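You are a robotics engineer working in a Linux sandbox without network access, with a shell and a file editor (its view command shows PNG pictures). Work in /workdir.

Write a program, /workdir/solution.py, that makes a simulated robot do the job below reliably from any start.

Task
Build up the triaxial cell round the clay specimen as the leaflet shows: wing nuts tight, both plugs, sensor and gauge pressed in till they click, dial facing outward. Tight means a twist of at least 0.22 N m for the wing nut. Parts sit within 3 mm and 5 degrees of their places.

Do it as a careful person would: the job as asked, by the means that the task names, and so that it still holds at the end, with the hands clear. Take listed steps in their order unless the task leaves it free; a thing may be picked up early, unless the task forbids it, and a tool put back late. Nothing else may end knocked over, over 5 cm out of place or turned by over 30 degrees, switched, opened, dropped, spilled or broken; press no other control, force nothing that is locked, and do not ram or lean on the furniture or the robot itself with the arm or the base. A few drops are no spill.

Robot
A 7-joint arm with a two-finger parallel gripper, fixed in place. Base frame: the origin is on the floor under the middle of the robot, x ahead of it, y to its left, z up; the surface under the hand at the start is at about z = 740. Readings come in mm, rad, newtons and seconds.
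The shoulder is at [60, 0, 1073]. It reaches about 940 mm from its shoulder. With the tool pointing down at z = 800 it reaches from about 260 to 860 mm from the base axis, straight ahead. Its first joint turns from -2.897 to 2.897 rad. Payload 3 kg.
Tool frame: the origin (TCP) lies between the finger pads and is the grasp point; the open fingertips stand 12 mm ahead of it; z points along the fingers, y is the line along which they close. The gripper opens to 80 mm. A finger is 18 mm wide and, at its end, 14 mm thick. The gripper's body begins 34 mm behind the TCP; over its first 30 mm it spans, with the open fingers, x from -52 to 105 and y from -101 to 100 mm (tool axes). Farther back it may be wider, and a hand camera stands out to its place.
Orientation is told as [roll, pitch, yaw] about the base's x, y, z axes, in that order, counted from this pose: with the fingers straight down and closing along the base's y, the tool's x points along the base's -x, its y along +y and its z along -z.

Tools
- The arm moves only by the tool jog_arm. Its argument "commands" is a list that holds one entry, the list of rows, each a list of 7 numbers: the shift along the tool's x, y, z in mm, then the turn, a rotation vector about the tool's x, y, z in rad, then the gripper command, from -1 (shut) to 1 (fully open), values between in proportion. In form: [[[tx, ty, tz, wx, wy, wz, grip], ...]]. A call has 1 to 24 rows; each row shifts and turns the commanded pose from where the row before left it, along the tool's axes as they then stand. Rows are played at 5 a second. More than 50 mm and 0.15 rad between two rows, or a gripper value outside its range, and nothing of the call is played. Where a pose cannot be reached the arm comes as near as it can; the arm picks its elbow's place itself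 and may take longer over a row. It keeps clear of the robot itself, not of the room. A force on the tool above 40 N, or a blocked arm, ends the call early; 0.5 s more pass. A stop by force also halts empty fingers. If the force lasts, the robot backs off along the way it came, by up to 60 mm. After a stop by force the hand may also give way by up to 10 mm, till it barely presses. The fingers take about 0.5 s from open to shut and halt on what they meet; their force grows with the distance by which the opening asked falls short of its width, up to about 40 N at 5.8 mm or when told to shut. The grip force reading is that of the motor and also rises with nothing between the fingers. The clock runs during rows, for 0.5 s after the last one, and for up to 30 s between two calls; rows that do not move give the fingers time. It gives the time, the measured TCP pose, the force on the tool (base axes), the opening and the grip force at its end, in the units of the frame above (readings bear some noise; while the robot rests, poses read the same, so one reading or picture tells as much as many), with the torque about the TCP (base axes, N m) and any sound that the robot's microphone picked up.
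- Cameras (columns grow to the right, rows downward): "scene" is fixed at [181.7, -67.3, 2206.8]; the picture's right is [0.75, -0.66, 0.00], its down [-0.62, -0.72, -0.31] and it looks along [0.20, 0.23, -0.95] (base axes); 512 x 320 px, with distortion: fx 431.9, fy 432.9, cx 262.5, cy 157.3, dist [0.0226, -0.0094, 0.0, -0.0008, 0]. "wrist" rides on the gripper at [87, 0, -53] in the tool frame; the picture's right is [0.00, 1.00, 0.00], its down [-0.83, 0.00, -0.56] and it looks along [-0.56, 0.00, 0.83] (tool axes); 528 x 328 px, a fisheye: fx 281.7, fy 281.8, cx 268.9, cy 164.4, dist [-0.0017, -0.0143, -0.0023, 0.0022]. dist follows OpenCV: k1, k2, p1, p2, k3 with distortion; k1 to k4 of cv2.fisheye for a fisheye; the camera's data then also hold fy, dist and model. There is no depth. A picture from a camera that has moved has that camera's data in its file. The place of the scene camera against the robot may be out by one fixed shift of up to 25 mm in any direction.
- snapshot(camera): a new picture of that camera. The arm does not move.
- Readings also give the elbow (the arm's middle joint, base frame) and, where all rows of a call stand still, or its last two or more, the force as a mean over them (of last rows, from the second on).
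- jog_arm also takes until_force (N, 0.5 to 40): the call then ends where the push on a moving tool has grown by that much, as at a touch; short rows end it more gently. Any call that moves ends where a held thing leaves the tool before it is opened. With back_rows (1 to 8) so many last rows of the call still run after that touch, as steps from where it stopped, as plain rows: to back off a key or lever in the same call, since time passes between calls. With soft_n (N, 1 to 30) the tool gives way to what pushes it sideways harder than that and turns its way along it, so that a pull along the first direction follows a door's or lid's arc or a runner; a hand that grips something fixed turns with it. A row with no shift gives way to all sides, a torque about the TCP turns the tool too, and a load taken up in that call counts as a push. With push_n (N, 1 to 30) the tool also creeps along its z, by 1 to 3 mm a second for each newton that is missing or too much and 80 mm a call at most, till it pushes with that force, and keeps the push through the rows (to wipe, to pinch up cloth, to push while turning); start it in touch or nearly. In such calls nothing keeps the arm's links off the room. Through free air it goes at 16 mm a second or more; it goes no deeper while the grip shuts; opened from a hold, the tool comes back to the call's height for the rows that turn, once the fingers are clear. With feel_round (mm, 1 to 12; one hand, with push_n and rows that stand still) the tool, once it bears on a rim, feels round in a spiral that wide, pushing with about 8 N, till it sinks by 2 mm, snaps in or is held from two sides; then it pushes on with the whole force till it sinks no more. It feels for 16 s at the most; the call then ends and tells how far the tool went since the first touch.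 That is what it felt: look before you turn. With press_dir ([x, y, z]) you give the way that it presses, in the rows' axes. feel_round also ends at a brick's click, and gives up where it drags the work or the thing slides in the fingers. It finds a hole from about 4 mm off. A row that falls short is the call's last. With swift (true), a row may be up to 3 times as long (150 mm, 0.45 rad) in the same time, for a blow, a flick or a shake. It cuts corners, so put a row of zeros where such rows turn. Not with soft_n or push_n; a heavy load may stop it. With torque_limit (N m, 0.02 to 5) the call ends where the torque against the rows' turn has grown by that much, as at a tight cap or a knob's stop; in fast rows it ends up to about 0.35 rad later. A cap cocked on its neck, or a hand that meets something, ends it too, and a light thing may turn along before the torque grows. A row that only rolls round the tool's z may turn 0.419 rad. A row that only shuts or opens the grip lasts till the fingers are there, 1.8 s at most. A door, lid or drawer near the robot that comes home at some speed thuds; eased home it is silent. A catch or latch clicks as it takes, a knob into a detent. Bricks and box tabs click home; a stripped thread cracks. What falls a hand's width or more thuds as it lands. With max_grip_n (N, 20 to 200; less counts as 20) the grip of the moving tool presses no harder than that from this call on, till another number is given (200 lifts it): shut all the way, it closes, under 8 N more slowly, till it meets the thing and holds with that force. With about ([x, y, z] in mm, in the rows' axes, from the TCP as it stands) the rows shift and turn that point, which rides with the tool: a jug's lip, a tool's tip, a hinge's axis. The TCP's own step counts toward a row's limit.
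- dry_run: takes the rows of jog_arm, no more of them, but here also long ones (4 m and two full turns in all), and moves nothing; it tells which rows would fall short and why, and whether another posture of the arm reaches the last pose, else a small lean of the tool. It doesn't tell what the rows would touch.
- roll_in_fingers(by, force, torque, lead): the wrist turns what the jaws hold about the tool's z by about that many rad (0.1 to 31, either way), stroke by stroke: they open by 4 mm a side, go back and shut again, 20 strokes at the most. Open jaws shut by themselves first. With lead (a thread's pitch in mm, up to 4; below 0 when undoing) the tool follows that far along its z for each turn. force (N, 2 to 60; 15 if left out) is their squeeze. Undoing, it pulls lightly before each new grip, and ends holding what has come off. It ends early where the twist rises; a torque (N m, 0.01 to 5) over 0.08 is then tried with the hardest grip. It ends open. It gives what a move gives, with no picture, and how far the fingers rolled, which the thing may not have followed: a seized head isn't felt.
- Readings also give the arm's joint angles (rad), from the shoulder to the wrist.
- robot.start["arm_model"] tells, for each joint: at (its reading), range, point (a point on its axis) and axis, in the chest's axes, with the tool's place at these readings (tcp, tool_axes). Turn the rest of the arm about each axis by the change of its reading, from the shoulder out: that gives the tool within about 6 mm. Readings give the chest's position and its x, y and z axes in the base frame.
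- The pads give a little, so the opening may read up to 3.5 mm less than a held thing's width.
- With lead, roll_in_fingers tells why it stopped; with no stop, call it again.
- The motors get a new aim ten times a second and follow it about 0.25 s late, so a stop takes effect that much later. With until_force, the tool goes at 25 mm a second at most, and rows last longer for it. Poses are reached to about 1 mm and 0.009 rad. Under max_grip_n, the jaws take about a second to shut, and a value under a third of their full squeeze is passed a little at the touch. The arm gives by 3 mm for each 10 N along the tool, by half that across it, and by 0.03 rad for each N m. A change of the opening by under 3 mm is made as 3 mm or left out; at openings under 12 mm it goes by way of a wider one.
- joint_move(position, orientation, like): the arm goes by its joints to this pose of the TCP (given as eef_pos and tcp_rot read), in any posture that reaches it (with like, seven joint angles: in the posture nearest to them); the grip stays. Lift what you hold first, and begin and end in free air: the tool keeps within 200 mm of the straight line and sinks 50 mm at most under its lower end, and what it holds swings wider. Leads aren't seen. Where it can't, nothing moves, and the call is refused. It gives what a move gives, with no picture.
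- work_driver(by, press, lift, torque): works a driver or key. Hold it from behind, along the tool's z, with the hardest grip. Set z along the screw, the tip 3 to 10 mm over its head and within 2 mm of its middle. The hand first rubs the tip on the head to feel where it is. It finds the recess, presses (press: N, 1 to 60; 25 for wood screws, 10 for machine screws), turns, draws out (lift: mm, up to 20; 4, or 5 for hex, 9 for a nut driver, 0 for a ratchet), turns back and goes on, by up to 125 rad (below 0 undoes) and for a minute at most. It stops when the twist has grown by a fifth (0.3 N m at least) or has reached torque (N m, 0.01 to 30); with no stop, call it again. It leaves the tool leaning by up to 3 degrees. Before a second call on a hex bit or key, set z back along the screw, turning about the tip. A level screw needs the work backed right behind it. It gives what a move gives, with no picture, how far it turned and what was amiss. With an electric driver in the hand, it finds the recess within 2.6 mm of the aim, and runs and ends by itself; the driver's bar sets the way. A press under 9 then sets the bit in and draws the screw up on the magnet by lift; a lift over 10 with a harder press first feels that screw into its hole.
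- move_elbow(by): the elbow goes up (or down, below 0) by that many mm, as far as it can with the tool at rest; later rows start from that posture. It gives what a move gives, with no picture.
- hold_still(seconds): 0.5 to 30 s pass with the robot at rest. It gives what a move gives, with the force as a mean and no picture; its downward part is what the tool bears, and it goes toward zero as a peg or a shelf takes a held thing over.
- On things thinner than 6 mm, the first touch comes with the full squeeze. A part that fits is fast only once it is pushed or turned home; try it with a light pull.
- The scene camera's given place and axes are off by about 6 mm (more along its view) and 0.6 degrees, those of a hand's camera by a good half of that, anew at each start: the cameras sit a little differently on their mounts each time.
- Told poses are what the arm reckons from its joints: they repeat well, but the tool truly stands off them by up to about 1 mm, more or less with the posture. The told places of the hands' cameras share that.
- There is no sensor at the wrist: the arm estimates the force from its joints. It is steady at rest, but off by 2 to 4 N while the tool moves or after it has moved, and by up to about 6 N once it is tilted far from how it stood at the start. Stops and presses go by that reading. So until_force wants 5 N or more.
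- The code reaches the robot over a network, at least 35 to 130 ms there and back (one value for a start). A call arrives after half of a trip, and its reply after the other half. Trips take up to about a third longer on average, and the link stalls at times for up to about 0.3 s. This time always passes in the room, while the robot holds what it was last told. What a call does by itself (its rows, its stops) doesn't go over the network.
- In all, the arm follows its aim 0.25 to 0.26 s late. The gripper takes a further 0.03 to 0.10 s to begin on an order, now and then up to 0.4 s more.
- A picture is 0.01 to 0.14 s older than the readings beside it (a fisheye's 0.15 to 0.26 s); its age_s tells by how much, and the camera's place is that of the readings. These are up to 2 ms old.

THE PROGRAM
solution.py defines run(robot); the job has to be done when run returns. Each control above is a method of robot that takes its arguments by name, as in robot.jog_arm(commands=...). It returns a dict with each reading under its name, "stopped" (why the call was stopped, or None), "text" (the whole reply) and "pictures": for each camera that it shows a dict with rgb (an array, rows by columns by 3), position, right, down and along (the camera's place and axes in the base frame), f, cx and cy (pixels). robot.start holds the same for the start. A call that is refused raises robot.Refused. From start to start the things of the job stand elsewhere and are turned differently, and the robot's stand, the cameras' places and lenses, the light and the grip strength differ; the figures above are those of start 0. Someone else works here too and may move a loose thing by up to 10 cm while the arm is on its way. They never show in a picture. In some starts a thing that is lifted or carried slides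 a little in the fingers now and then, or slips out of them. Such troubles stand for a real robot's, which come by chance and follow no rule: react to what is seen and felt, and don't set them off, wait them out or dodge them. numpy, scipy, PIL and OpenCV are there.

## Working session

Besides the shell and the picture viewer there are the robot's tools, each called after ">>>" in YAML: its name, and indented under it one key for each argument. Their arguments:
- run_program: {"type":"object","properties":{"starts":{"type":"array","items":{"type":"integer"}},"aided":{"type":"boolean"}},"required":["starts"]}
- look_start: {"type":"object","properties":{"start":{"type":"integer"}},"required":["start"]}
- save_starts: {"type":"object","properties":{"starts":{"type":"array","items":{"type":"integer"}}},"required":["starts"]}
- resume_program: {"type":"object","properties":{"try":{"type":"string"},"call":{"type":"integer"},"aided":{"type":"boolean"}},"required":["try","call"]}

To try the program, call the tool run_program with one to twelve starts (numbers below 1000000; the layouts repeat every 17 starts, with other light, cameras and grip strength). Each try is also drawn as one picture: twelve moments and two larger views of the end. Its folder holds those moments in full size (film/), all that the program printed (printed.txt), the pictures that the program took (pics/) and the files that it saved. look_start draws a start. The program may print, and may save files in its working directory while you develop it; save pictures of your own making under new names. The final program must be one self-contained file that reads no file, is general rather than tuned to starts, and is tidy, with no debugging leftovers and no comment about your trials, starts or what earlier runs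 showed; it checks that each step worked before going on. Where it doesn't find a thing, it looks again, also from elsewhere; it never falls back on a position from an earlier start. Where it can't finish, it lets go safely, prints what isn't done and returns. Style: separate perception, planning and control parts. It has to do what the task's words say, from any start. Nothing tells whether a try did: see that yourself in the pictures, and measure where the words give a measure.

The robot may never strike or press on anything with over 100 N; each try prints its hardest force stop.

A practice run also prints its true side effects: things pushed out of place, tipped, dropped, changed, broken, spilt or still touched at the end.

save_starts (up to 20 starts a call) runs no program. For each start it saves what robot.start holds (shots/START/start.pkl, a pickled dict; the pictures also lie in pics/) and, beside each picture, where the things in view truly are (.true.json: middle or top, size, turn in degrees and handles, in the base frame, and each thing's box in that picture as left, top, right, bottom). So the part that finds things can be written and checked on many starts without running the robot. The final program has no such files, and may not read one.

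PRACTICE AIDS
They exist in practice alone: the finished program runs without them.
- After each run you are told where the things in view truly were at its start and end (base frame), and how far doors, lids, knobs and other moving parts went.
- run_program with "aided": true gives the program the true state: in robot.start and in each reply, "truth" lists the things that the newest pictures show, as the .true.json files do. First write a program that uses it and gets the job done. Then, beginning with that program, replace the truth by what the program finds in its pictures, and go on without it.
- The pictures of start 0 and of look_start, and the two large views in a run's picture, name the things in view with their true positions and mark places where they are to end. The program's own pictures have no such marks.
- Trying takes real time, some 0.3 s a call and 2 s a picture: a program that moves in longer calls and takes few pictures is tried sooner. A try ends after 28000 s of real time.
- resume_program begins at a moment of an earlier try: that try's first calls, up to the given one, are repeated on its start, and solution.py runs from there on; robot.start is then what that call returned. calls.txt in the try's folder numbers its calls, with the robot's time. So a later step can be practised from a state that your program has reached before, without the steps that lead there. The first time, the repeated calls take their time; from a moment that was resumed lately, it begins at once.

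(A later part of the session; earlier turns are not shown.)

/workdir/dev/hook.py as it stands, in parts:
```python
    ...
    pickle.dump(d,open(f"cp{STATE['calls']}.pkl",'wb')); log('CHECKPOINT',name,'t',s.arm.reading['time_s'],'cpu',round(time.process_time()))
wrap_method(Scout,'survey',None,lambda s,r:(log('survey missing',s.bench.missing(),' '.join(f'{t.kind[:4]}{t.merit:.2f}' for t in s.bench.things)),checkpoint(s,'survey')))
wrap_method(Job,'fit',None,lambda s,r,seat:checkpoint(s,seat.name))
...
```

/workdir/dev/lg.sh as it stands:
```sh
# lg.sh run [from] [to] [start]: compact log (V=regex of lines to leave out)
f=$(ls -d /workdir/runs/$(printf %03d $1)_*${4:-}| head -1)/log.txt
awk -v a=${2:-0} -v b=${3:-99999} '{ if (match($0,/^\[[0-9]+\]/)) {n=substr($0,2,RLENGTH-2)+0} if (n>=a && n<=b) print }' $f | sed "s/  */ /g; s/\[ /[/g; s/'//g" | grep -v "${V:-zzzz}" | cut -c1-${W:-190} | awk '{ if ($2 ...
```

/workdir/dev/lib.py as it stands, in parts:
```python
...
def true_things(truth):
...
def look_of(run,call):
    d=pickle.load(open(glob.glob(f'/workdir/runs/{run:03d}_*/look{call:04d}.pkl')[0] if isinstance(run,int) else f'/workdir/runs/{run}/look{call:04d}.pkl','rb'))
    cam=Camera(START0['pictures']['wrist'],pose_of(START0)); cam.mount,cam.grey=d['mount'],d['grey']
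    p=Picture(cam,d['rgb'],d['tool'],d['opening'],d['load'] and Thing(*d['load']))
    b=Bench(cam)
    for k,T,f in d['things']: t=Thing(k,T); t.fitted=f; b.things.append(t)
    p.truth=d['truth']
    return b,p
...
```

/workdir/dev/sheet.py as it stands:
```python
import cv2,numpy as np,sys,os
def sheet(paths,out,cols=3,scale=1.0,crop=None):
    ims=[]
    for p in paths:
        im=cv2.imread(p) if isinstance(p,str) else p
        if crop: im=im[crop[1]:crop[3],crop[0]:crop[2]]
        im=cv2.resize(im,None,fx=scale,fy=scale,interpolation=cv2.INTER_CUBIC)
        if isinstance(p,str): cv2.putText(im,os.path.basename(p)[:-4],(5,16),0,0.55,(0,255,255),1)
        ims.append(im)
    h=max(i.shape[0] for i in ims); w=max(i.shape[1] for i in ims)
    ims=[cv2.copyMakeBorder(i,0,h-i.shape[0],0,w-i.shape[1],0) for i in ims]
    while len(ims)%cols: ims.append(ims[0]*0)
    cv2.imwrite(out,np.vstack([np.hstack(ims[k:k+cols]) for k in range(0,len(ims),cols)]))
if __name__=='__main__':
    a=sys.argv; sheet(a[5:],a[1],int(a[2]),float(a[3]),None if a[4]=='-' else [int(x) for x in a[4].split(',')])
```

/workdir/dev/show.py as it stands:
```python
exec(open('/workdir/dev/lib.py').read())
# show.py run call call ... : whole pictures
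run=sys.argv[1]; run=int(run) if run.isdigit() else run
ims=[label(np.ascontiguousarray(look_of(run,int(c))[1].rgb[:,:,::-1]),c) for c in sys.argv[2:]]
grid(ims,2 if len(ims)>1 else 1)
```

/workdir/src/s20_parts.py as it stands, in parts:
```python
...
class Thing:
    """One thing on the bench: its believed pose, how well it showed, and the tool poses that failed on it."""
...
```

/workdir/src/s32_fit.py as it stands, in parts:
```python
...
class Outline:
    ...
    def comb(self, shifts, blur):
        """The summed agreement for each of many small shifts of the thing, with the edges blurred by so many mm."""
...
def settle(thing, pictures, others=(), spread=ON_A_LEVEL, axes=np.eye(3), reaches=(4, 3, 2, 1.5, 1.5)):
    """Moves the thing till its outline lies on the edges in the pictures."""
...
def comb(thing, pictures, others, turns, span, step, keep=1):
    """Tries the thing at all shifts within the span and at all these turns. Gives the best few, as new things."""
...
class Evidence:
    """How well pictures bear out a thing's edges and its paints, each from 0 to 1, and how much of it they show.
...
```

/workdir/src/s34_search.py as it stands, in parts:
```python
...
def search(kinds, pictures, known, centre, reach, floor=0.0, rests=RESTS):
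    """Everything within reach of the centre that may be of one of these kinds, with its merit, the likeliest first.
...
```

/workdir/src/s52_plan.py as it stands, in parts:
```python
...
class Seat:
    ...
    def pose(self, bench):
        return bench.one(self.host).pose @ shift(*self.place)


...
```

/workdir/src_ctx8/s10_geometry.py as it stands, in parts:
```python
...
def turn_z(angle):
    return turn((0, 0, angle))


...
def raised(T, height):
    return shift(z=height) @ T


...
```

View /workdir/dev/out.png

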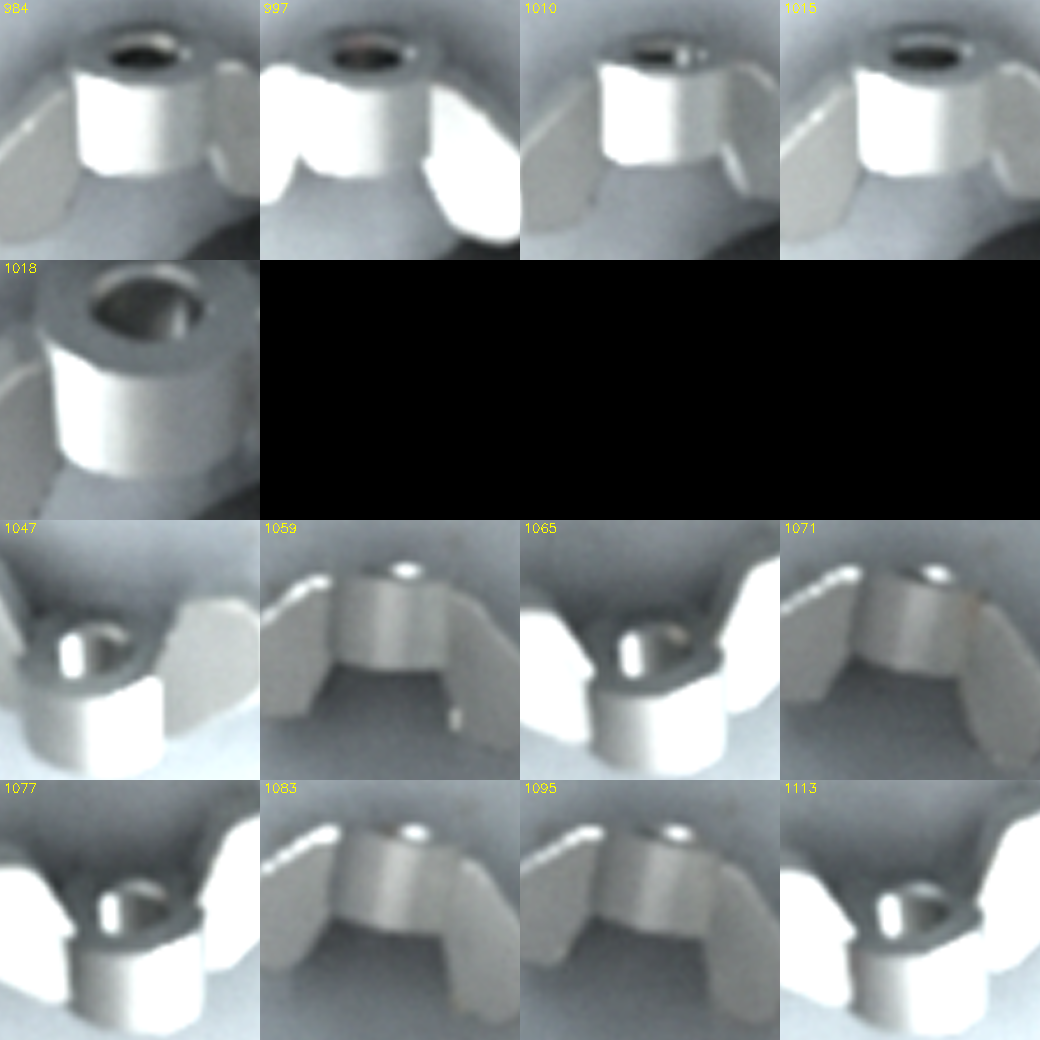

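```bash
cd /workdir; grep -n "class Thing" -A48 src/s10_geometry.py; cat > dev/p11.py <<'E'
exec(open('/workdir/dev/lib.py').read())
for c in (984,997,1010,1015,1018,1047,1059,1065,1071,1077,1083,1095,1113):
    b,p=look_of('038_start53',c); at=np.array((483,2,749) if c<1030 else (629,-123,749))
    T=min([t for t in true_things(p.truth) if t.kind=='nut'],key=lambda t:np.linalg.norm(t.middle-at))
    T.pose=raised(T.pose,749.5-T.pose[2,3])
    others=[t for t in b.things if np.linalg.norm(t.middle-at)>20]
    s=f'{c} '
    for roll in (-0.33,-0.16,0,0.16,0.33):
        t=comb(Thing('nut',T.pose@turn_z(roll)),[p],others,(-0.1,0,0.1),4,1)[0]; settle(t,[p],others)
        s+=f' | {Evidence(t,[p],others).merit:.2f} {np.linalg.norm((t.middle-T.middle)[:2]):.1f}'
    r=search(['nut'],[p],others,at,20)
    print(s,' search',[(round(m,2),t.pose[2,:3].round(1).tolist()) for m,t in r[:2]])
E
python3 dev/p11.py
```

```text
984  | 0.22 0.4 | 0.18 1.0 | 0.19 0.7 | 0.13 1.1 | 0.06 0.9  search [(np.float64(0.19), [-0.0, 1.0, -0.0]), (np.float64(0.17), [0.0, 1.0, -0.0])]
997  | 0.20 2.5 | 0.28 2.6 | 0.35 1.8 | 0.38 1.0 | 0.41 1.1  search [(np.float64(0.35), [0.0, 1.0, 0.0]), (np.float64(0.14), [0.0, 1.0, -0.0])]
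1010  | 0.19 1.2 | 0.17 1.0 | 0.18 0.6 | 0.17 1.2 | 0.17 1.4  search [(np.float64(0.17), [-0.0, 1.0, -0.0]), (np.float64(0.12), [-0.0, 0.9, -0.5])]
1015  | 0.25 0.8 | 0.20 0.5 | 0.18 0.9 | 0.17 1.1 | 0.08 0.7  search [(np.float64(0.18), [0.0, 1.0, 0.0]), (np.float64(0.18), [0.0, 1.0, 0.0])]
1018  | 0.19 1.0 | 0.17 0.8 | 0.11 1.1 | 0.05 0.9 | 0.03 0.9  search [(np.float64(0.11), [-0.0, 1.0, -0.0]), (np.float64(0.11), [0.0, 1.0, -0.0])]
1047  | 0.29 0.5 | 0.24 0.5 | 0.19 1.0 | 0.14 1.2 | 0.11 1.0  search [(np.float64(0.19), [-0.0, 1.0, -0.0]), (np.float64(0.18), [-0.0, 1.0, 0.0])]
1059  | 0.12 1.2 | 0.16 1.4 | 0.20 1.4 | 0.21 1.4 | 0.19 0.5  search [(np.float64(0.2), [-0.0, 1.0, -0.0]), (np.float64(0.13), [-0.0, 1.0, 0.0])]
1065  | 0.13 0.4 | 0.17 0.5 | 0.21 0.4 | 0.22 0.7 | 0.32 0.7  search [(np.float64(0.23), [-0.0, 0.9, -0.5]), (np.float64(0.22), [-0.0, 0.9, -0.5])]
1071  | 0.15 0.7 | 0.17 0.8 | 0.22 1.2 | 0.22 1.6 | 0.20 0.5  search [(np.float64(0.23), [0.0, 1.0, -0.0]), (np.float64(0.14), [-0.0, 1.0, 0.0])]
1077  | 0.13 0.5 | 0.17 0.4 | 0.22 0.4 | 0.24 0.6 | 0.32 0.7  search [(np.float64(0.22), [0.0, 1.0, 0.0]), (np.float64(0.22), [-0.0, 0.9, -0.5])]
1083  | 0.12 1.3 | 0.13 0.7 | 0.25 1.2 | 0.23 1.3 | 0.23 0.4  search [(np.float64(0.23), [0.0, 1.0, -0.0]), (np.float64(0.13), [0.0, 1.0, -0.0])]
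1095  | 0.12 1.1 | 0.15 1.1 | 0.22 1.2 | 0.17 0.6 | 0.19 0.5  search [(np.float64(0.22), [-0.0, 1.0, -0.0]), (np.float64(0.21), [-0.0, 1.0, -0.0])]
1113  | 0.12 0.3 | 0.17 0.4 | 0.19 0.5 | 0.22 0.6 | 0.31 0.6  search [(np.float64(0.2), [-0.0, 0.9, -0.5]), (np.float64(0.2), [-0.0, 1.0, 0.0])]
```

```bash
cd /workdir; ls runs | cut -c1-3 | uniq | tail -8 | tr '\n' ' '; for f in runs/03[4-9]_*/log.txt; do awk -v f=$(basename $(dirname $f)) '/PICK nut/{p=$0; lv=l; l=""} /LEVEL/{l="LEV"} /confirm nut/{c=$0} /picked True/&&p{if (p ~ /False/) print f,"OK  ",$4,lv,p; p=""} /TROUBLE pick the fingers did not get the nut|TROUBLE pick the part slipped|TROUBLE pick something/&&p{print f,"FAIL",$6 $7,lv,p; p=""}' $f; done | sed 's/  */ /g; s/PICK nut \[.*\] cost//; s/_start/_/; s/-> set None//' | awk '{printf "%s;  ", $0} NR%2==0{print ""}' | head -70; grep -n "class Thing" -A40 src/*.py | cut -d- -f3- | head -50
```

```text
031 032 033 034 035 036 037 038 036_51 OK 44.5 [383]  27 tilt 30 47  w 45.6 False 56.6;  036_51 OK 44.8 [449]  26 tilt 30 47  w 45.6 False 56.6;  
036_51 OK 17.9 [526]  26 tilt 24 24  w 19.0 False 30.0;  036_51 OK 17.9 [598]  25 tilt 24 24  w 19.0 False 30.0;  
036_51 OK 17.9 [669]  25 tilt 24 24  w 19.0 False 30.0;  036_51 OK 17.9 [741]  25 tilt 24 24  w 19.0 False 30.0;  
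036_51 OK 17.9 [813]  25 tilt 24 24  w 19.0 False 30.0;  036_51 OK 17.9 [884]  25 tilt 24 24  w 19.0 False 30.0;  
036_55 OK 44.5 [398]  40 tilt 15 15  w 45.6 False 56.6;  036_55 OK 43.2 [430]  26 tilt 30 50  w 45.6 False 56.6;  
036_55 OK 44.5 [493]  27 tilt 30 47  w 45.6 False 56.6;  036_55 OK 44.2 [558]  45 tilt 15 15  w 46 False 57.0;  
036_55 OK 43.2 [589]  26 tilt 30 51  w 45.6 False 56.6;  036_55 FAIL slippedout [653]  40 tilt 40 37  w 45.6 False 56.6;  
036_59 OK 44.6 [390]  41 tilt 0 0  w 45.6 False 56.6;  036_59 FAIL slippedout [421]  26 tilt 30 50  w 45.6 False 56.6;  
036_59 OK 44.8 [436]  27 tilt 50 27  w 45.6 False 56.6;  036_59 OK 14.0 [513]  47 tilt 30 30  w 14 False 25.0;  
036_59 OK 43.4 [544]  26 tilt 30 49  w 45.6 False 56.6;  036_59 OK 44.8 [606]  26 tilt 30 47  w 45.6 False 56.6;  
036_63 OK 44.7 [424]  32 tilt 30 47  w 45.6 False 56.6;  036_63 FAIL didnot [504]  39 tilt 0 0  w 45.6 False 56.6;  
036_63 OK 44.7 [543]  43 tilt 30 30  w 45.6 False 56.6;  036_63 OK 43.3 [575]  26 tilt 30 49  w 45.6 False 56.6;  
036_63 OK 44.7 [638]  40 tilt 15 15  w 45.6 False 56.6;  036_63 OK 43.3 [669]  26 tilt 30 51  w 45.6 False 56.6;  
036_63 OK 44.7 [791]  28 tilt 50 27  w 45.6 False 56.6;  036_63 OK 43.3 [845]  40 tilt 0 0  w 45.6 False 56.6;  
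036_63 OK 43.3 [871]  26 tilt 29 49  w 45.6 False 56.6;  037_52 OK 44.5 [370]  40 tilt 0 0  w 45.6 False 56.6;  
037_52 OK 43.1 [402]  26 tilt 30 51  w 45.6 False 56.6;  037_52 OK 44.2 [547]  41 tilt 0 0  w 45.6 False 56.6;  
037_52 OK 43.1 [580]  26 tilt 30 50  w 45.6 False 56.6;  037_52 OK 44.5 [741]  31 tilt 30 47  w 45.6 False 56.6;  
037_52 OK 44.5 [855]  52 tilt 15 15  w 46 False 57.0;  037_52 OK 43.4 [886]  26 tilt 53 27  w 45.6 False 56.6;  
037_56 OK 44.5 [359]  14 tilt 30 53  w 45.6 False 56.6;  037_56 OK 44.5 [478]  39 tilt 0 0  w 45.6 False 56.6;  
037_56 OK 13.2 [510]  26 tilt 30 50  w 45.6 False 56.6;  037_56 OK 43.7 [573]  40 tilt 40 37  w 45.6 False 56.6;  
037_56 OK 44.5 [591]  27 tilt 30 47  w 45.6 False 56.6;  037_56 OK 44.8 [712]  27 tilt 30 47  w 45.6 False 56.6;  
037_56 OK 44.8 [926]  40 tilt 0 30  w 45.6 False 56.6;  037_56 OK 44.5 [959]  40 tilt 15 15  w 45.6 False 56.6;  
037_56 OK 43.4 [990]  26 tilt 30 53  w 45.6 False 56.6;  037_57 OK 44.6 [358]  14 tilt 0 0  w 45.6 False 56.6;  
037_57 OK 44.6 [462]  43 tilt 15 15  w 45.6 False 56.6;  037_57 OK 14.0 [494]  26 tilt 30 51  w 45.6 False 56.6;  
037_57 OK 44.6 [523]  41 tilt 15 15  w 45.6 False 56.6;  037_57 OK 43.6 [556]  27 tilt 30 53  w 45.6 False 56.6;  
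037_57 FAIL slippedout [661]  45 tilt 0 0  w 38 False 49.0;  037_57 OK 43.2 [680]  41 tilt 15 15  w 45.6 False 56.6;  
037_57 OK 43.2 [706]  26 tilt 30 48  w 45.6 False 56.6;  037_58 OK 35.4 [390]  50 tilt 30 30  w 38 False 49.0;  
037_58 OK 43.5 [421]  35 tilt 50 30  w 45.6 False 56.6;  037_58 FAIL inthe [527]  27 tilt 30 43  w 45.6 False 56.6;  
037_61 OK 44.6 [411]  28 tilt 50 27  w 45.6 False 56.6;  037_61 FAIL didnot [519]  31 tilt 30 47  w 45.6 False 56.6;  
037_61 OK 44.6 [539]  34 tilt 30 47  w 45.6 False 56.6;  037_61 OK 44.6 [706]  27 tilt 50 29  w 45.6 False 56.6;  
037_61 OK 44.5 [832]  39 tilt 15 15  w 45.6 False 56.6;  037_61 FAIL didnot [864]  26 tilt 30 49  w 45.6 False 56.6;  
037_61 OK 16.0 [898]  43 tilt 0 0  w 38 False 49.0;  037_61 FAIL didnot [944]  26 tilt 30 49  w 45.6 False 56.6;  
038_1003 OK 44.9 [765]  32 tilt 30 32  w 45.6 False 56.6;  038_1003 OK 44.9 [829]  27 tilt 15 47  w 45.6 False 56.6;  
038_1003 OK 44.2 [846]  32 tilt 30 34  w 46 False 57.0;  038_1003 OK 43.8 [976]  27 tilt 40 22  w 45.6 False 56.6;  
038_1003 OK 44.0 [1176]  49 tilt 45 45  w 46 False 57.0;  038_1003 OK 43.6 LEV [1209]  31 tilt 30 32  w 45.6 False 56.6;  
038_1003 FAIL slippedout [1297]  27 tilt 30 32  w 45.6 False 56.6;  038_1003 OK 63.6 [1549]  41 tilt 15 15  w 45.6 False 56.6;  
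038_1012 OK 44.7 [677]  26 tilt 15 47  w 45.6 False 56.6;  038_1012 FAIL slippedout [704]  12 tilt 0 0 -> screw head w 19.0 True 30.0;  
038_1012 OK 44.7 [735]  27 tilt 15 47  w 45.6 False 56.6;  038_1012 OK 13.8 [800]  47 tilt 30 30  w 14 False 25.0;  
038_1012 FAIL didnot LEV [846]  47 tilt 26 19  w 38 False 49.0;  038_1012 OK 14.0 LEV [893]  45 tilt 15 8  w 14 False 25.0;  
038_1012 FAIL didnot [962]  26 tilt 19 48  w 45.6 False 56.6;  038_1012 OK 14.6 [1134]  47 tilt 32 32  w 46 False 57.0;  
038_52 OK 44.5 [373]  26 tilt 40 22  w 45.6 False 56.6;  038_52 OK 44.5 [477]  26 tilt 15 47  w 45.6 False 56.6;  
038_52 OK 44.5 [580]  29 tilt 15 47  w 45.6 False 56.6;  038_52 OK 44.5 [689]  51 tilt 15 15  w 46 False 57.0;  
038_52 OK 43.1 [761]  26 tilt 15 51  w 45.6 False 56.6;  038_53 OK 44.8 [382]  31 tilt 30 32  w 45.6 False 56.6;  
038_53 OK 44.8 [488]  26 tilt 15 47  w 45.6 False 56.6;  038_53 OK 44.4 [606]  26 tilt 15 47  w 45.6 False 56.6;  
038_53 OK 43.8 [1010]  43 tilt 0 0  w 46 False 57.0;  038_59 OK 44.8 [368]  31 tilt 15 47  w 45.6 False 56.6;  
038_59 OK 44.8 [470]  26 tilt 15 47  w 45.6 False 56.6;  038_59 OK 44.8 [583]  26 tilt 15 47  w 45.6 False 56.6;  
038_59 OK 37.2 [685]  45 tilt 15 15  w 38 False 49.0;  038_59 OK 43.6 [758]  31 tilt 30 51  w 45.6 False 56.6;  
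038_65 OK 44.6 [426]  26 tilt 30 32  w 45.6 False 56.6;  038_65 OK 43.9 [575]  40 tilt 15 15  w 45.6 False 56.6;  
038_65 OK 43.2 [645]  25 tilt 15 51  w 45.6 False 56.6;  038_65 OK 44.6 [748]  27 tilt 30 32  w 45.6 False 56.6;  
038_65 OK 44.6 [852]  30 tilt 30 32  w 45.6 False 56.6;  src/s20_parts.py:126:class Thing:
    """One thing on the bench: its believed pose, how well it showed, and the tool poses that failed on it."""

    def __init__(self, kind, pose):
        self.kind, self.shape, self.pose = kind, SHAPES[kind], pose
        self.merit, self.fitted, self.racked, self.shunned = 0.0, False, False, []

    @property
    def middle(self):
        return apply(self.pose, self.shape.middle)

    @property
    def bottom(self):
        return float(apply(self.pose, self.shape.skin)[:, 2].min())

    @property
    def upright(self):
        return self.pose[2, 2] > 0.9

    @property
    def leaning(self):
        """Whether it lies propped on something or rolled onto one side."""
        return self.kind in ("nut", "gauge") and not self.upright and abs(self.pose[2, 1]) < 0.997

    @property
    def rolled(self):
        """Whether it is a nut that has rolled onto one wing."""
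        return self.kind == "nut" and abs(self.pose[2, 0]) > 0.18
```

```bash
cd /workdir; grep -h "survey missing" runs/03[78]_*/log.txt | cut -c1-330 | sed 's/survey missing//; s/0\././g' | tail -14; V='in hand' N=90 bash dev/lg.sh 38 1060 1400 59
```

```text
[123]  [] base.60 leaf.77 rack.64 tray.33 head.74 ring.73 disc.89 disc.85 cap.75 spec.73 hold.69 gaug.55 red .46 sens.40 vent.18 nut.48 nut.38 nut.35 nut.24 wall.22 ram.33 ball.35
[119]  [] base.61 leaf.78 rack.69 tray.32 head.77 ring.74 disc.89 disc.86 cap.81 spec.76 hold.72 gaug.57 vent.54 red .48 sens.39 nut.38 nut.34 nut.33 nut.32 wall.19 ram.36 ball.24
[123]  [] base.42 leaf.78 rack.56 tray.32 ring.65 head.53 disc.86 disc.86 cap.78 spec.71 hold.48 gaug.44 red .35 vent.33 sens.32 nut.48 nut.35 nut.30 nut.26 wall.12 ram.30 ball.42
[127]  [] base.53 leaf.81 rack.59 tray.31 head.70 ring.68 disc.88 disc.87 cap.75 spec.65 hold.61 gaug.46 sens.41 vent.41 red .33 nut.41 nut.40 nut.33 nut.26 wall.10 ram.29 ball.37
[127]  ['wall'] base.55 leaf.80 rack.72 tray.33 head.74 ring.74 disc.88 disc.86 cap.77 spec.74 hold.69 gaug.53 sens.45 red .37 vent.36 nut.49 nut.42 nut.36 nut.30 ram.21 ball.33
[131]  [] base.53 leaf.79 rack.61 tray.29 head.68 ring.66 disc.85 disc.84 cap.75 spec.64 hold.62 red .44 vent.40 gaug.36 sens.30 nut.34 nut.34 nut.32 nut.22 wall.11 ram.18 ball.38
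[127]  [] base.56 leaf.72 rack.64 tray.36 head.74 ring.74 disc.88 disc.88 hold.73 cap.71 spec.69 gaug.52 red .49 vent.47 sens.45 nut.47 nut.47 nut.47 nut.29 wall.23 ram.32 ball.24
[119]  [] base.54 leaf.84 rack.62 tray.29 head.68 ring.65 disc.85 disc.85 cap.75 spec.66 hold.53 gaug.47 red .43 vent.42 sens.30 nut.37 nut.30 nut.22 nut.20 wall.04 ram.28 ball.31
[127]  [] base.54 leaf.76 rack.65 tray.36 ring.73 head.70 disc.90 disc.86 cap.83 spec.73 hold.69 gaug.57 sens.57 vent.48 red .43 nut.49 nut.47 nut.36 nut.27 wall.20 ram.38 ball.33
[119]  [] base.61 leaf.80 rack.67 tray.35 ring.76 head.64 disc.89 disc.84 cap.82 spec.78 hold.76 gaug.53 sens.47 red .45 vent.38 nut.45 nut.40 nut.39 wall.22 nut.18 ram.32 ball.34
[127]  [] base.52 leaf.82 rack.71 tray.38 head.80 ring.76 disc.91 disc.89 spec.76 cap.74 hold.71 gaug.57 red .40 sens.39 vent.36 nut.39 nut.32 nut.30 nut.18 wall.17 ram.17 ball.37
[119]  [] base.58 leaf.73 rack.71 tray.34 ring.75 head.72 disc.85 disc.84 cap.81 spec.73 red .39 vent.38 hold.38 sens.35 gaug.29 nut.41 nut.34 nut.28 nut.27 wall.17 ram.26 ball.28
[119]  [] base.54 leaf.81 rack.63 tray.35 head.74 ring.67 disc.85 disc.84 cap.77 spec.65 hold.60 vent.41 red .37 sens.34 gaug.25 nut.44 nut.41 nut.28 nut.14 wall.14 ram.26 ball.38
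[123]  [] base.58 leaf.72 rack.65 tray.40 head.80 ring.76 disc.88 disc.85 cap.77 hold.70 spec.68 gaug.50 red .40 vent.40 sens.35 nut.38 nut.35 nut.34 nut.25 wall.17 ram.25 ball.19

[1060] picked True 14.6
[1065] confirm head 0.39 moved [0.1 0.3 0. ] 0.002 TB [-1. -0.6 0.3] t0 y-45
[1068] confirm head 0.69 moved [0. 0. 0.] 0.0 TB [-1. -0.7 0.3] t0 y-45 | L8.3 [0.1-0.9] | L8.6 [-0.3-0.9] | L9.0 [0.5-0.6] | L8.3 [0.2-0.4] | L2.6 [0.1-0.7]
[1083] jog_ until_force=16.0 [524.1 376.9 942.3] F [0.5, -0.9, 2.3] w 14.4 [stopped in row 6: touch]
[1084] jog_ until_force=26.0 [523.7 376.2 940.8] F [-2.2, -4.7, 0.6] w 14.4 [heard: snap, stopped in row 9: touch]
[1086] SITS True [0. -0. 0.]
[1086] CHECKPOINT vent plug t 1870.5 cpu 317
[1086] PICK ram [698.5 65. 777.2] cost 12 tilt 0 0 -> slide head w 22.0 True 33.0
[1091] confirm ram 0.26 moved [-0.1 -0.1 -0. ] 0.0 TB [-0.4 0.2 0.8] t0 y-148
[1094] confirm ram 0.39 moved [-0. 0. -0.] 0.001 TB [-0.4 0.1 0.8] t0 y-148 | L0.2 [-0.40.
[1101] picked True 21.2
[1105] confirm head 0.41 moved [-0.4 -0.9 -0. ] 0.002 TB [-0.6 0.3 0.3] t0 y-45
[1108] confirm head 0.78 moved [-0.1 -0.1 -0. ] 0.001 TB [-0.5 0.3 0.3] t0 y-45 | L-0.4 [0.20.5] | L1.0 [0.30.7]
[1120] SITS True [-0. 0. -0.]
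[1120] CHECKPOINT loading ram t 1915.6 cpu 319
[1120] PICK red plug [638.7 -61.9 749.5] cost 15 tilt 15 75 -> press base w 19.0 True 30.0
[1126] confirm red plug 0.43 moved [-1.3 -0.2 0. ] 0.024 
[1129] confirm red plug 0.59 moved [0.1 -0.8 0. ] 0.026  | L0.1 [-0.30.4]
[1135] picked True 18.8
[1140] confirm base 0.0 moved [0. 0. 0.] 0.0 TB [-1.1 -0.3 0.8] t0 y-45
[1140] TROUBLE place the base is not where it was
[1140] PUT BACK | L-0.0 [0.10.
[1155] LOOK ROUND [509.1 289.8 767. ]
[1169] confirm base 0.61 moved [-0.6 -0.2 -0. ] 0.002 TB [-0.4 -0.2 0.8] t0 y-45
[1169] confirm rack 0.8 moved [-0.4 -0. -0. ] 0.001 
[1169] PICK red plug [637.6 -61.9 749.5] cost 18 tilt 50 40 -> press base w 19.0 True 30.0
[1174] confirm red plug 0.36 moved [1.5 -4.1 -0. ] 0.008 
[1174] picked False 80.0
[1174] PICK red plug [639.1 -65.9 749.5] cost 14 tilt 40 50 -> press base w 19.0 True 30.0
[1179] confirm red plug 0.38 moved [-0.5 0.4 -0. ] 0.014 
[1182] confirm red plug 0.63 moved [0.2 -0.2 -0. ] 0.004  | L0.1 [-0.0.7]
[1188] picked True 18.8
[1192] confirm base 0.1 moved [-0. 0.1 0. ] 0.002 TB [-0.4 -0.2 0.8] t0 y-45
[1195] confirm base 0.3 moved [-0.1 -0.1 0. ] 0.001 TB [-0.4 -0.1 0.8] t0 y-45 | L1.5 [-0.40.3]
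[1198] jog_ until_force=16.0 [511.4 284.3 797. ] F [-1.1, 1.6, 5.6] w 18.8 [stopped in row 5: touch]
[1199] jog_ until_force=26.0 [511.4 284.4 795.6] F [-1.0, 2.5, 4.2] w 18.8 [heard: snap, stopped in row 7: touch]
[1201] SITS True [0. 0. 0.]
[1201] CHECKPOINT red plug t 2033.2 cpu 326
[1201] PICK gauge [641.9 140.4 757.8] cost 45 tilt 53 56 -> slide rack w 50.0 True 56.0
[1206] confirm gauge 0.32 moved [-2.8 -0.5 0. ] 0.046 
[1209] confirm gauge 0.45 moved [-0.2 0.1 0. ] 0.004  | L0.3 [0.10.1]
[1216] picked True 48.8
[1220] confirm rack 0.37 moved [-0. -0.3 0. ] 0.0 
[1223] confirm rack 0.62 moved [0.2 -0.2 0. ] 0.001  | L10.6 [-0.10.1] | L10.6 [0.2-0.6] | L10.7 [-0.10.2] | L10.8 [-0.7-0.1] | L10.7 [-0.20.2] | L10.8 [0.2-0.4] | L10.7 [-0.10.4] | L-1.0 [-0.4-0.3]
[1249] PICK gauge [756.4 148. 792.3] cost 13 tilt 16 16 -> press base w 50.0 True 61.0
[1255] confirm gauge 0.14 moved [11.8 4.9 -0. ] 0.002 
[1255] picked False 79.6
[1255] PICK gauge [768.3 152.9 792.3] cost 13 tilt 16 16 -> press base w 50.0 True 61.0
[1260] confirm gauge 0.12 moved [0.1 -0.2 -0. ] 0.013 
[1263] confirm gauge 0.18 moved [-0.1 0.1 -0. ] 0.01  | L-0.3 [-0.10.1]
[1270] picked True 49.2
[1274] confirm base 0.25 moved [-0.1 0.1 0. ] 0.0 TB [-0.3 -0.2 0.8] t0 y-45
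[1277] confirm base 0.43 moved [0.1 -0.2 0. ] 0.0 TB [-0.3 -0.1 0.8] t0 y-45 | L0.3 [0.5-0.2]
[1281] jog_ until_force=16.0 [470.1 328.7 820.9] F [1.5, -0.5, -1.0] w 49.2 [stopped in row 7: touch]
[1282] jog_ until_force=26.0 [471. 329.2 820.7] F [1.9, -0.8, -1.3] w 49.2 [stopped in row 10: touch] | L-19.1 [-0.3-0.2]
[1291] SITS None [0. 0. 0.]
[1291] SEEK gauge
[1320] adopt gauge [484. 352.8 773. ] (array([483.3, 351.7, 773. ]), np.float64(0.45), [0.0, -1.0, -0.0], ) 
[1320] found [483.3 351.7 773. ] 0.45451146349753624 
[1320] LOOK ROUND [483.3 351.7 773. ]
[1333] confirm base 0.56 moved [0. -0.3 -0. ] 0.0 TB [-0.4 0.2 0.8] t0 y-45
[1333] confirm gauge 0.56 moved [-0.9 -0.2 -0. ] 0.013 
[1333] LOOK ROUND [482.9 351.6 773. ]
[1346] confirm base 0.57 moved [0.3 0.2 -0. ] 0.001 TB [-0.7 0. 0.8] t0 y-45
[1346] confirm gauge 0.56 moved [-1. 0.1 -0. ] 0.024 
[1346] LOOK ROUND [482.8 352. 773. ]
[1359] confirm base 0.57 moved [-0.3 0.1 -0. ] 0.001 TB [-0.4 -0.1 0.8] t0 y-45
[1359] confirm gauge 0.56 moved [-0.6 -0.1 0. ] 0.01 
[1359] LOOK ROUND [482.6 351.9 773. ]
[1372] confirm base 0.57 moved [0.2 0.1 -0. ] 0.001 TB [-0.6 -0.1 0.8] t0 y-45
[1372] confirm gauge 0.57 moved [0.1 0. -0. ] 0.0 
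[1372] LOOK ROUND [482.6 351.9 773. ]
[1385] confirm base 0.58 moved [-0.1 -0.1 -0. ] 0.0 TB [-0.6 -0. 0.8] t0 y-45
[1385] confirm gauge 0.55 moved [0. -0.1 -0. ] 0.0 
[1385] LOOK ROUND [482.7 351.8 773. ]
[1398] confirm base 0.58 moved [-0. 0.1 -0. ] 0.001 TB [-0.5 -0.1 0.8] t0 y-45
[1398] confirm gauge 0.56 moved [0.1 0.1 -0. ] 0.002 
[1398] LOOK ROUND [482.7 351.9 773. ]
```

```bash
cd /workdir; V='confirm\|PICK' N=30 bash dev/lg.sh 38 1201 1292 59 | cut -c1-200; python3 dev/show.py 038_start59 1209 1223 1255 1263 1274 1277
```

```text
[1201] SITS True [0. 0. 0.]
[1201] CHECKPOINT red plug t 2033.2 cpu 326 | L0.3 [0.10.1]
[1216] picked True 48.8
[1220] in hand gauge 
[1223] in hand gauge  | L10.6 [-0.10.1] | L10.6 [0.2-0.6] | L10.7 [-0.10.2] | L10.8 [-0.7-0.1] | L10.7 [-0.20.2] | L10.8 [0.2-0.4] | L10.7 [-0.10.4] | L-1.0 [-0.4-0.3]
[1255] picked False 79.6 | L-0.3 [-0.10.1]
[1270] picked True 49.2
[1274] in hand gauge 
[1277] in hand gauge  | L0.3 [0.5-0.2]
[1281] jog_ until_force=16.0 [470.1 328.7 820.9] F [1.5, -0.5, -1.0] w 49.2 [stopped in row 7: touch]
[1282] jog_ until_force=26.0 [471. 329.2 820.7] F [1.9, -0.8, -1.3] w 49.2 [stopped in row 10: touch] | L-19.1 [-0.3-0.2]
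[1291] SITS None [0. 0. 0.]
[1291] SEEK gauge
```

View /workdir/dev/out.png

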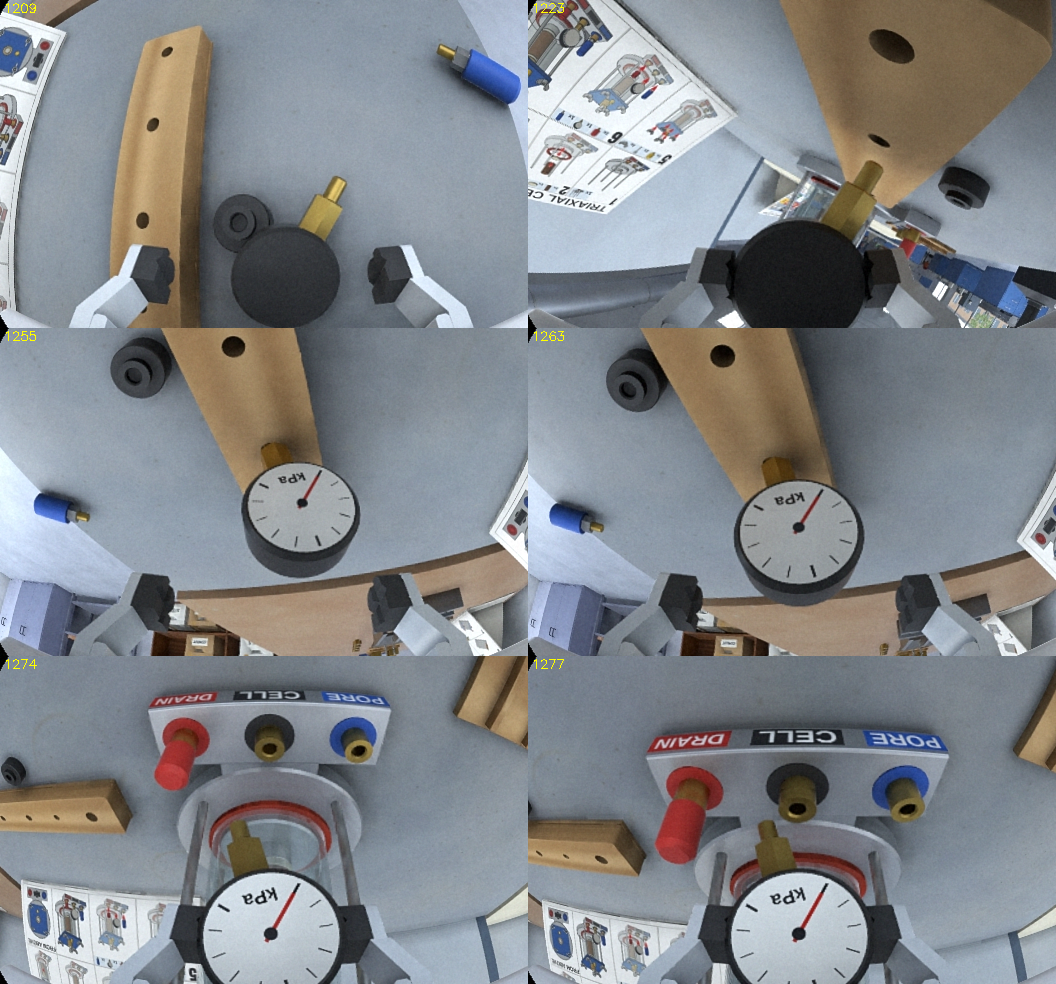

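```bash
cd /workdir; for f in runs/03[4-9]_*/log.txt; do awk -v f=$(basename $(dirname $f)) '/PICK.*slide rack/{k=$3; n=0} k&&/confirm/&&$3==k{n++; if(n==3){print f,$0; k=""}} /until_force=3[46]/{print f,$0}' $f; done | sed 's/  */ /g' | cut -c1-150; grep -h "PICK" runs/03[5-9]_*/log.txt | grep "press" | sed 's/  */ /g; s/\[[^]]*\]//g; s/cost //; s/-> press.*//; s/PICK//' | tr '\n' ';'; python3 dev/show.py 038_start59 1140 1192; sed -n 60,124p src/s20_parts.py
```

```text
035_start52 [238] jog_ until_force=34.0 [575.5 374.1 938.7] F [-6.1, -2.7, 32.2] w 14.6 ['heard: snap']
035_start52 [296] jog_ until_force=34.0 [575.5 374. 941.4] F [-2.0, -1.5, 5.9] w 14.6 ['heard: snap', 'stopped in row 11: touch']
035_start52 [377] jog_ until_force=34.0 [574.7 374.8 940.5] F [-0.8, -1.4, 1.0] w 14.6 ['heard: snap', 'stopped in row 11: touch']
035_start55 [311] jog_ until_force=34.0 [492.3 361.3 936.9] F [-1.5, -2.4, 34.8] w 14.6 ['heard: snap']
035_start55 [558] jog_ until_force=34.0 [494.2 362.1 937.3] F [-4.7, -4.7, 33.2] w 14.6 ['heard: snap']
035_start55 [612] jog_ until_force=34.0 [493.2 362.1 937.5] F [-3.3, 0.4, 5.7] w 14.6 ['heard: snap', 'stopped in row 10: touch']
035_start55 [744] jog_ until_force=34.0 [492.7 362.1 937.2] F [-2.6, -0.4, 32.2] w 14.6 ['heard: snap']
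035_start57 [276] jog_ until_force=34.0 [469.1 331.1 939. ] F [-0.9, 0.3, 5.3] w 14.8 ['heard: snap', 'stopped in row 11: the force on the tool passed
035_start57 [334] jog_ until_force=34.0 [469.6 331.8 938.1] F [-0.1, 1.6, 5.9] w 14.4 ['heard: snap', 'stopped in row 10: touch']
035_start57 [530] jog_ until_force=34.0 [469.5 333.4 939.3] F [0.5, 0.4, 5.4] w 14.8 ['heard: snap', 'stopped in row 11: touch']
035_start60 [350] jog_ until_force=34.0 [511.1 443.7 938.2] F [-1.6, -6.3, 28.8] w 14.6 ['heard: snap']
035_start60 [440] jog_ until_force=34.0 [510.4 442.9 939.2] F [-1.1, -3.1, 25.5] w 14.9 ['heard: snap']
035_start60 [525] jog_ until_force=34.0 [511.1 444. 938.2] F [0.4, -4.8, 28.1] w 14.9 ['heard: snap']
035_start60 [607] jog_ until_force=34.0 [509.7 444. 939.5] F [0.7, -2.0, 26.8] w 14.9 ['heard: snap']
036_start63 [1971] jog_ until_force=34.0 [ 549. -170.9 942. ] F [-1.7, -0.9, 1.2] w 14.5 ['stopped in row 10: touch']
036_start63 [2524] confirm red plug True 0.29 moved [-0.3 0.3 -0. ] 0.002 
036_start63 [2547] jog_ until_force=34.0 [ 605. -242.3 794.9] F [-1.6, 0.4, -0.2] w 19.1 ['heard: snap', 'stopped in row 9: touch']
036_start63 [2582] confirm gauge True 0.33 moved [-0.1 -1.2 -0. ] 0.039 TB [ 0.3 1.3 -1.3] t0 y-165
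037_start56 [1738] confirm gauge True 0.38 moved [-0.2 0.3 -0. ] 0.012 TB [-0.7 0.3 -1.3] t0 y-150
038_start1006 [1228] confirm gauge 0.45 moved [ 0.4 -0.3 -0. ] 0.017 
038_start1009 [881] confirm gauge 0.31 moved [ 0.5 -0.3 -0. ] 0.032 TB [ 0.5 0.9 -1.3] t0 y180
038_start1012 [1815] confirm red plug 0.39 moved [ 0.1 -0.4 0. ] 0.005 
038_start1012 [1892] confirm gauge 0.23 moved [ 1.4 -0.3 -0. ] 0.053 
038_start52 [1179] confirm gauge 0.2 moved [-1.4 0.3 -0. ] 0.004 TB [ 0. -0.6 -1.3] t0 y60
038_start59 [1255] confirm gauge 0.14 moved [11.8 4.9 -0. ] 0.002 
038_start65 [1230] jog_ until_force=34.0 [586.7 105.3 802.9] F [-1.6, 3.4, 3.6] w 18.7 ['stopped in row 10: touch']
038_start65 [1238] jog_ until_force=36.0 [582.5 108. 819. ] F [-4.0, 1.6, 6.1] w 0.0 ['heard: snap', 'stopped in row 17: touch']
038_start65 [1326] confirm gauge 0.32 moved [-0.3 -0.3 0. ] 0.038 TB [-0.2 0.8 -1.3] t0 y-165
  vent plug  16 tilt 30 60 ;  vent plug  17 tilt 40 50 ;  vent plug  17 tilt 40 50 ;  vent plug  14 tilt 40 50 ;  vent plug  14 tilt 30 60 ;  vent plug  19 tilt 30 60 ;  vent plug  29 tilt 30 60 ;  vent plug  14 tilt 30 60 ;  vent plug  14 tilt 30 60 ;  vent plug  14 tilt 30 60 ;  vent plug  15 tilt 40 50 ;  vent plug  18 tilt 30 60 ;  vent plug  21 tilt 30 60 ;  vent plug  31 tilt 40 50 ;  vent plug  15 tilt 40 50 ;  vent plug  18 tilt 30 60 ;  vent plug  16 tilt 40 50 ;  vent plug  14 tilt 40 50 ;  vent plug  14 tilt 40 50 ;  vent plug  14 tilt 40 50 ;  vent plug  14 tilt 40 50 ;  vent plug  14 tilt 40 50 ;  vent plug  14 tilt 40 50 ;  vent plug  20 tilt 40 50 ;  vent plug  14 tilt 50 40 ;  vent plug  14 tilt 50 40 ;  red plug  14 tilt 16 16 ;  gauge  13 tilt 16 16 ;  sensor  16 tilt 15 75 ;  sensor  19 tilt 30 60 ;  sensor  23 tilt 30 60 ;  vent plug  19 tilt 50 40 ;  red plug  29 tilt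 15 75 ;  vent plug  16 tilt 50 40 ;  vent plug  16 tilt 50 40 ;  red plug  14 tilt 30 60 ;  gauge  13 tilt 16 16 ;  sensor  19 tilt 40 50 ;  sensor  21 tilt 30 60 ;  sensor  13 tilt 0 90 ;  vent plug  16 tilt 50 40 ;  vent plug  16 tilt 50 40 ;  red plug  14 tilt 15 75 ;  vent plug  16 tilt 30 60 ;  red plug  15 tilt 30 60 ;  red plug  15 tilt 30 60 ;  red plug  14 tilt 15 75 ;  gauge  12 tilt 0 0 ;  gauge  31 tilt 30 64 ;  sensor  15 tilt 40 50 ;  sensor  15 tilt 40 50 ;  sensor  22 tilt 15 75 ;  red plug  14 tilt 15 75 ;  gauge  14 tilt 0 0 ;  sensor  21 tilt 0 90 ;  vent plug  18 tilt 50 40 ;  red plug  12 tilt 16 16 ;  gauge  13 tilt 16 16 ;  vent plug  24 tilt 40 50 ;  red plug  14 tilt 15 75 ;  red plug  14 tilt 15 75 ;  gauge  13 tilt 16 16 ;  sensor  14 tilt 0 90 ;  vent plug  16 tilt 50 40 ;  red plug  15 tilt 15 75 ;  red plug  18 tilt 50 40 ;  red plug  14 tilt 40 50 ;  gauge  13 tilt 16 16 ;  gauge  13 tilt 16 16 ;  vent plug  16 tilt 50 40 ;  red plug  14 tilt 15 75 ;  red plug  14 tilt 15 75 ;  gauge  13 tilt 16 16 ;  sensor  14 tilt 0 90 ;  sensor  14 tilt 0 90 ;    corners = [(x * 54 + 11.8 * math.cos(a), y * 54 + 11.8 * math.sin(a))
               for k, (x, y) in enumerate(((1, 1), (-1, 1), (-1, -1), (1, -1)))
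               for a in np.linspace(0, math.pi / 2, 6) + k * math.pi / 2]
    plate = Prism(corners, HEAD_UNDER, HEAD_TOP, paint="blue")
    bush = Turned([(17, HEAD_TOP), (16, HEAD_TOP), (16, BUSH_TOP), (0, BUSH_TOP)], paint="brass")
    holes = [Mark(4.3, HEAD_TOP, shift(*place)) for place in ROD_PLACES]
    holes += [Mark(5.8, BUSH_TOP), Mark(2.95, HEAD_TOP, shift(*VENT_PLACE))]
    return Shape([plate, bush] + holes, 2.5, hull=[plate, Rod(46, 0, HEAD_UNDER)] + bush.solids())


def nut_shape():
    wing = [(8, 1.8), (9.9, 1.8), (22.8, 12.4), (22.5, 21.2), (19.8, 23.8), (12.9, 22.9), (8.1, 12)]
    wings = [Prism(wing, -2.1, 2.1, turn_z(a) @ ON_ITS_BACK, "grey") for a in (0, math.pi)]
    return Shape([drum(9.5, 0, 12, "grey"), Mark(4.5, 12), Mark(4.5, 0, turn_x(math.pi))] + wings, 1.5)


def hexagon(radius, low, high, paint):
    return Prism([(radius * math.cos(k * math.pi / 3), radius * math.sin(k * math.pi / 3)) for k in range(6)],
                 low, high, paint=paint)


def gauge_shape():
    """The dial looks along -y."""
    case = Turned([(0, -11), (23, -11), (24.9, -9), (24.9, 9), (23, 11), (0, 11)], shift(z=53.6) @ ON_ITS_BACK, "black")
    stem, neck = drum(3.75, 0, 11, "brass"), hexagon(7.6, 11, 30, "brass")
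    return Shape([stem, neck, case, Mark(21, 11, case.at, "white")], 1.5, hull=stem.solids() + [neck, Rod(25, -11, 11, case.at)])


def rack_shape():
    return Shape([block((-134.9, 134.9), (-25.9, 25.9), (0, RACK_TOP), paint="wood")]
                 + [Mark(radius, RACK_TOP, shift(x)) for x, radius in RACK_HOLES], 2.5)


def tray_shape():
    rails = [block((x - 3.9, x + 3.9), (-60, 60), (7.6, RAIL_TOP), paint="wood") for x in (25, 85)]
    return Shape([block((-119.9, 119.9), (-61.9, 61.9), (0, 7.6), paint="wood")] + rails, 3.0)


def leaflet_shape():
    """A card that stands like a tent and faces -y; the origin is the middle of its front foot."""
    sheet = block((-210, 210), (0, 297), (-2, 0), shift(z=3.6) @ turn_x(math.radians(60.3)), "white")
    return Shape([sheet], 6.0, hull=[Prism([(0, 0), (300, 0), (148, 263), (-1, 4)], -210, 210, ACROSS)])


SHAPES = {
    "base": base_shape(),
    "ring": Shape([tube(46.1, 56.9, RING_THICK, "red")], 3.0, hull=[Pipe(46, 57, RING_THICK)]),
    "disc": Shape([drum(19, 0, DISC_THICK, "white")]),
    "specimen": Shape([drum(18.9, 0, 75.8, "wood")]),
    "cap": Shape([drum(18.9, 0, 20, "brass"), Mark(6.9, 20)]),
    "ball": Shape([Ball(7.0, "steel")]),
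    "wall": Shape([tube(46.9, 52, WALL_HEIGHT, "glass")], 3.0, hull=[Pipe(47, 52, WALL_HEIGHT)]),
    "head": head_shape(),
    "nut": nut_shape(),
    "ram": Shape([drum(5.6, 0, 61, None), knob(11, 61, 76, 1.6, "grey")], 1.5),
    "vent plug": Shape([drum(2.5, 0, 8, "brass"), knob(7.95, 8, 26, 1.5, "yellow")], 1.2),
    "red plug": Shape([drum(3.75, 0, 11, "brass"), knob(9.5, 11, 37, 2, "red")], 1.5),
    "sensor": Shape([drum(3.75, 0, 11, "brass"), drum(7, 11, 20, None), knob(10.9, 20, 63.5, 2, "blue")], 1.5),
    "gauge": gauge_shape(),
    "holder": Shape([drum(15.6, 0, 12, "black"), drum(8.9, 12, 16, "black"), Mark(4.4, 16)]),
    "rack": rack_shape(),
    "tray": tray_shape(),
    "leaflet": leaflet_shape(),
}
```

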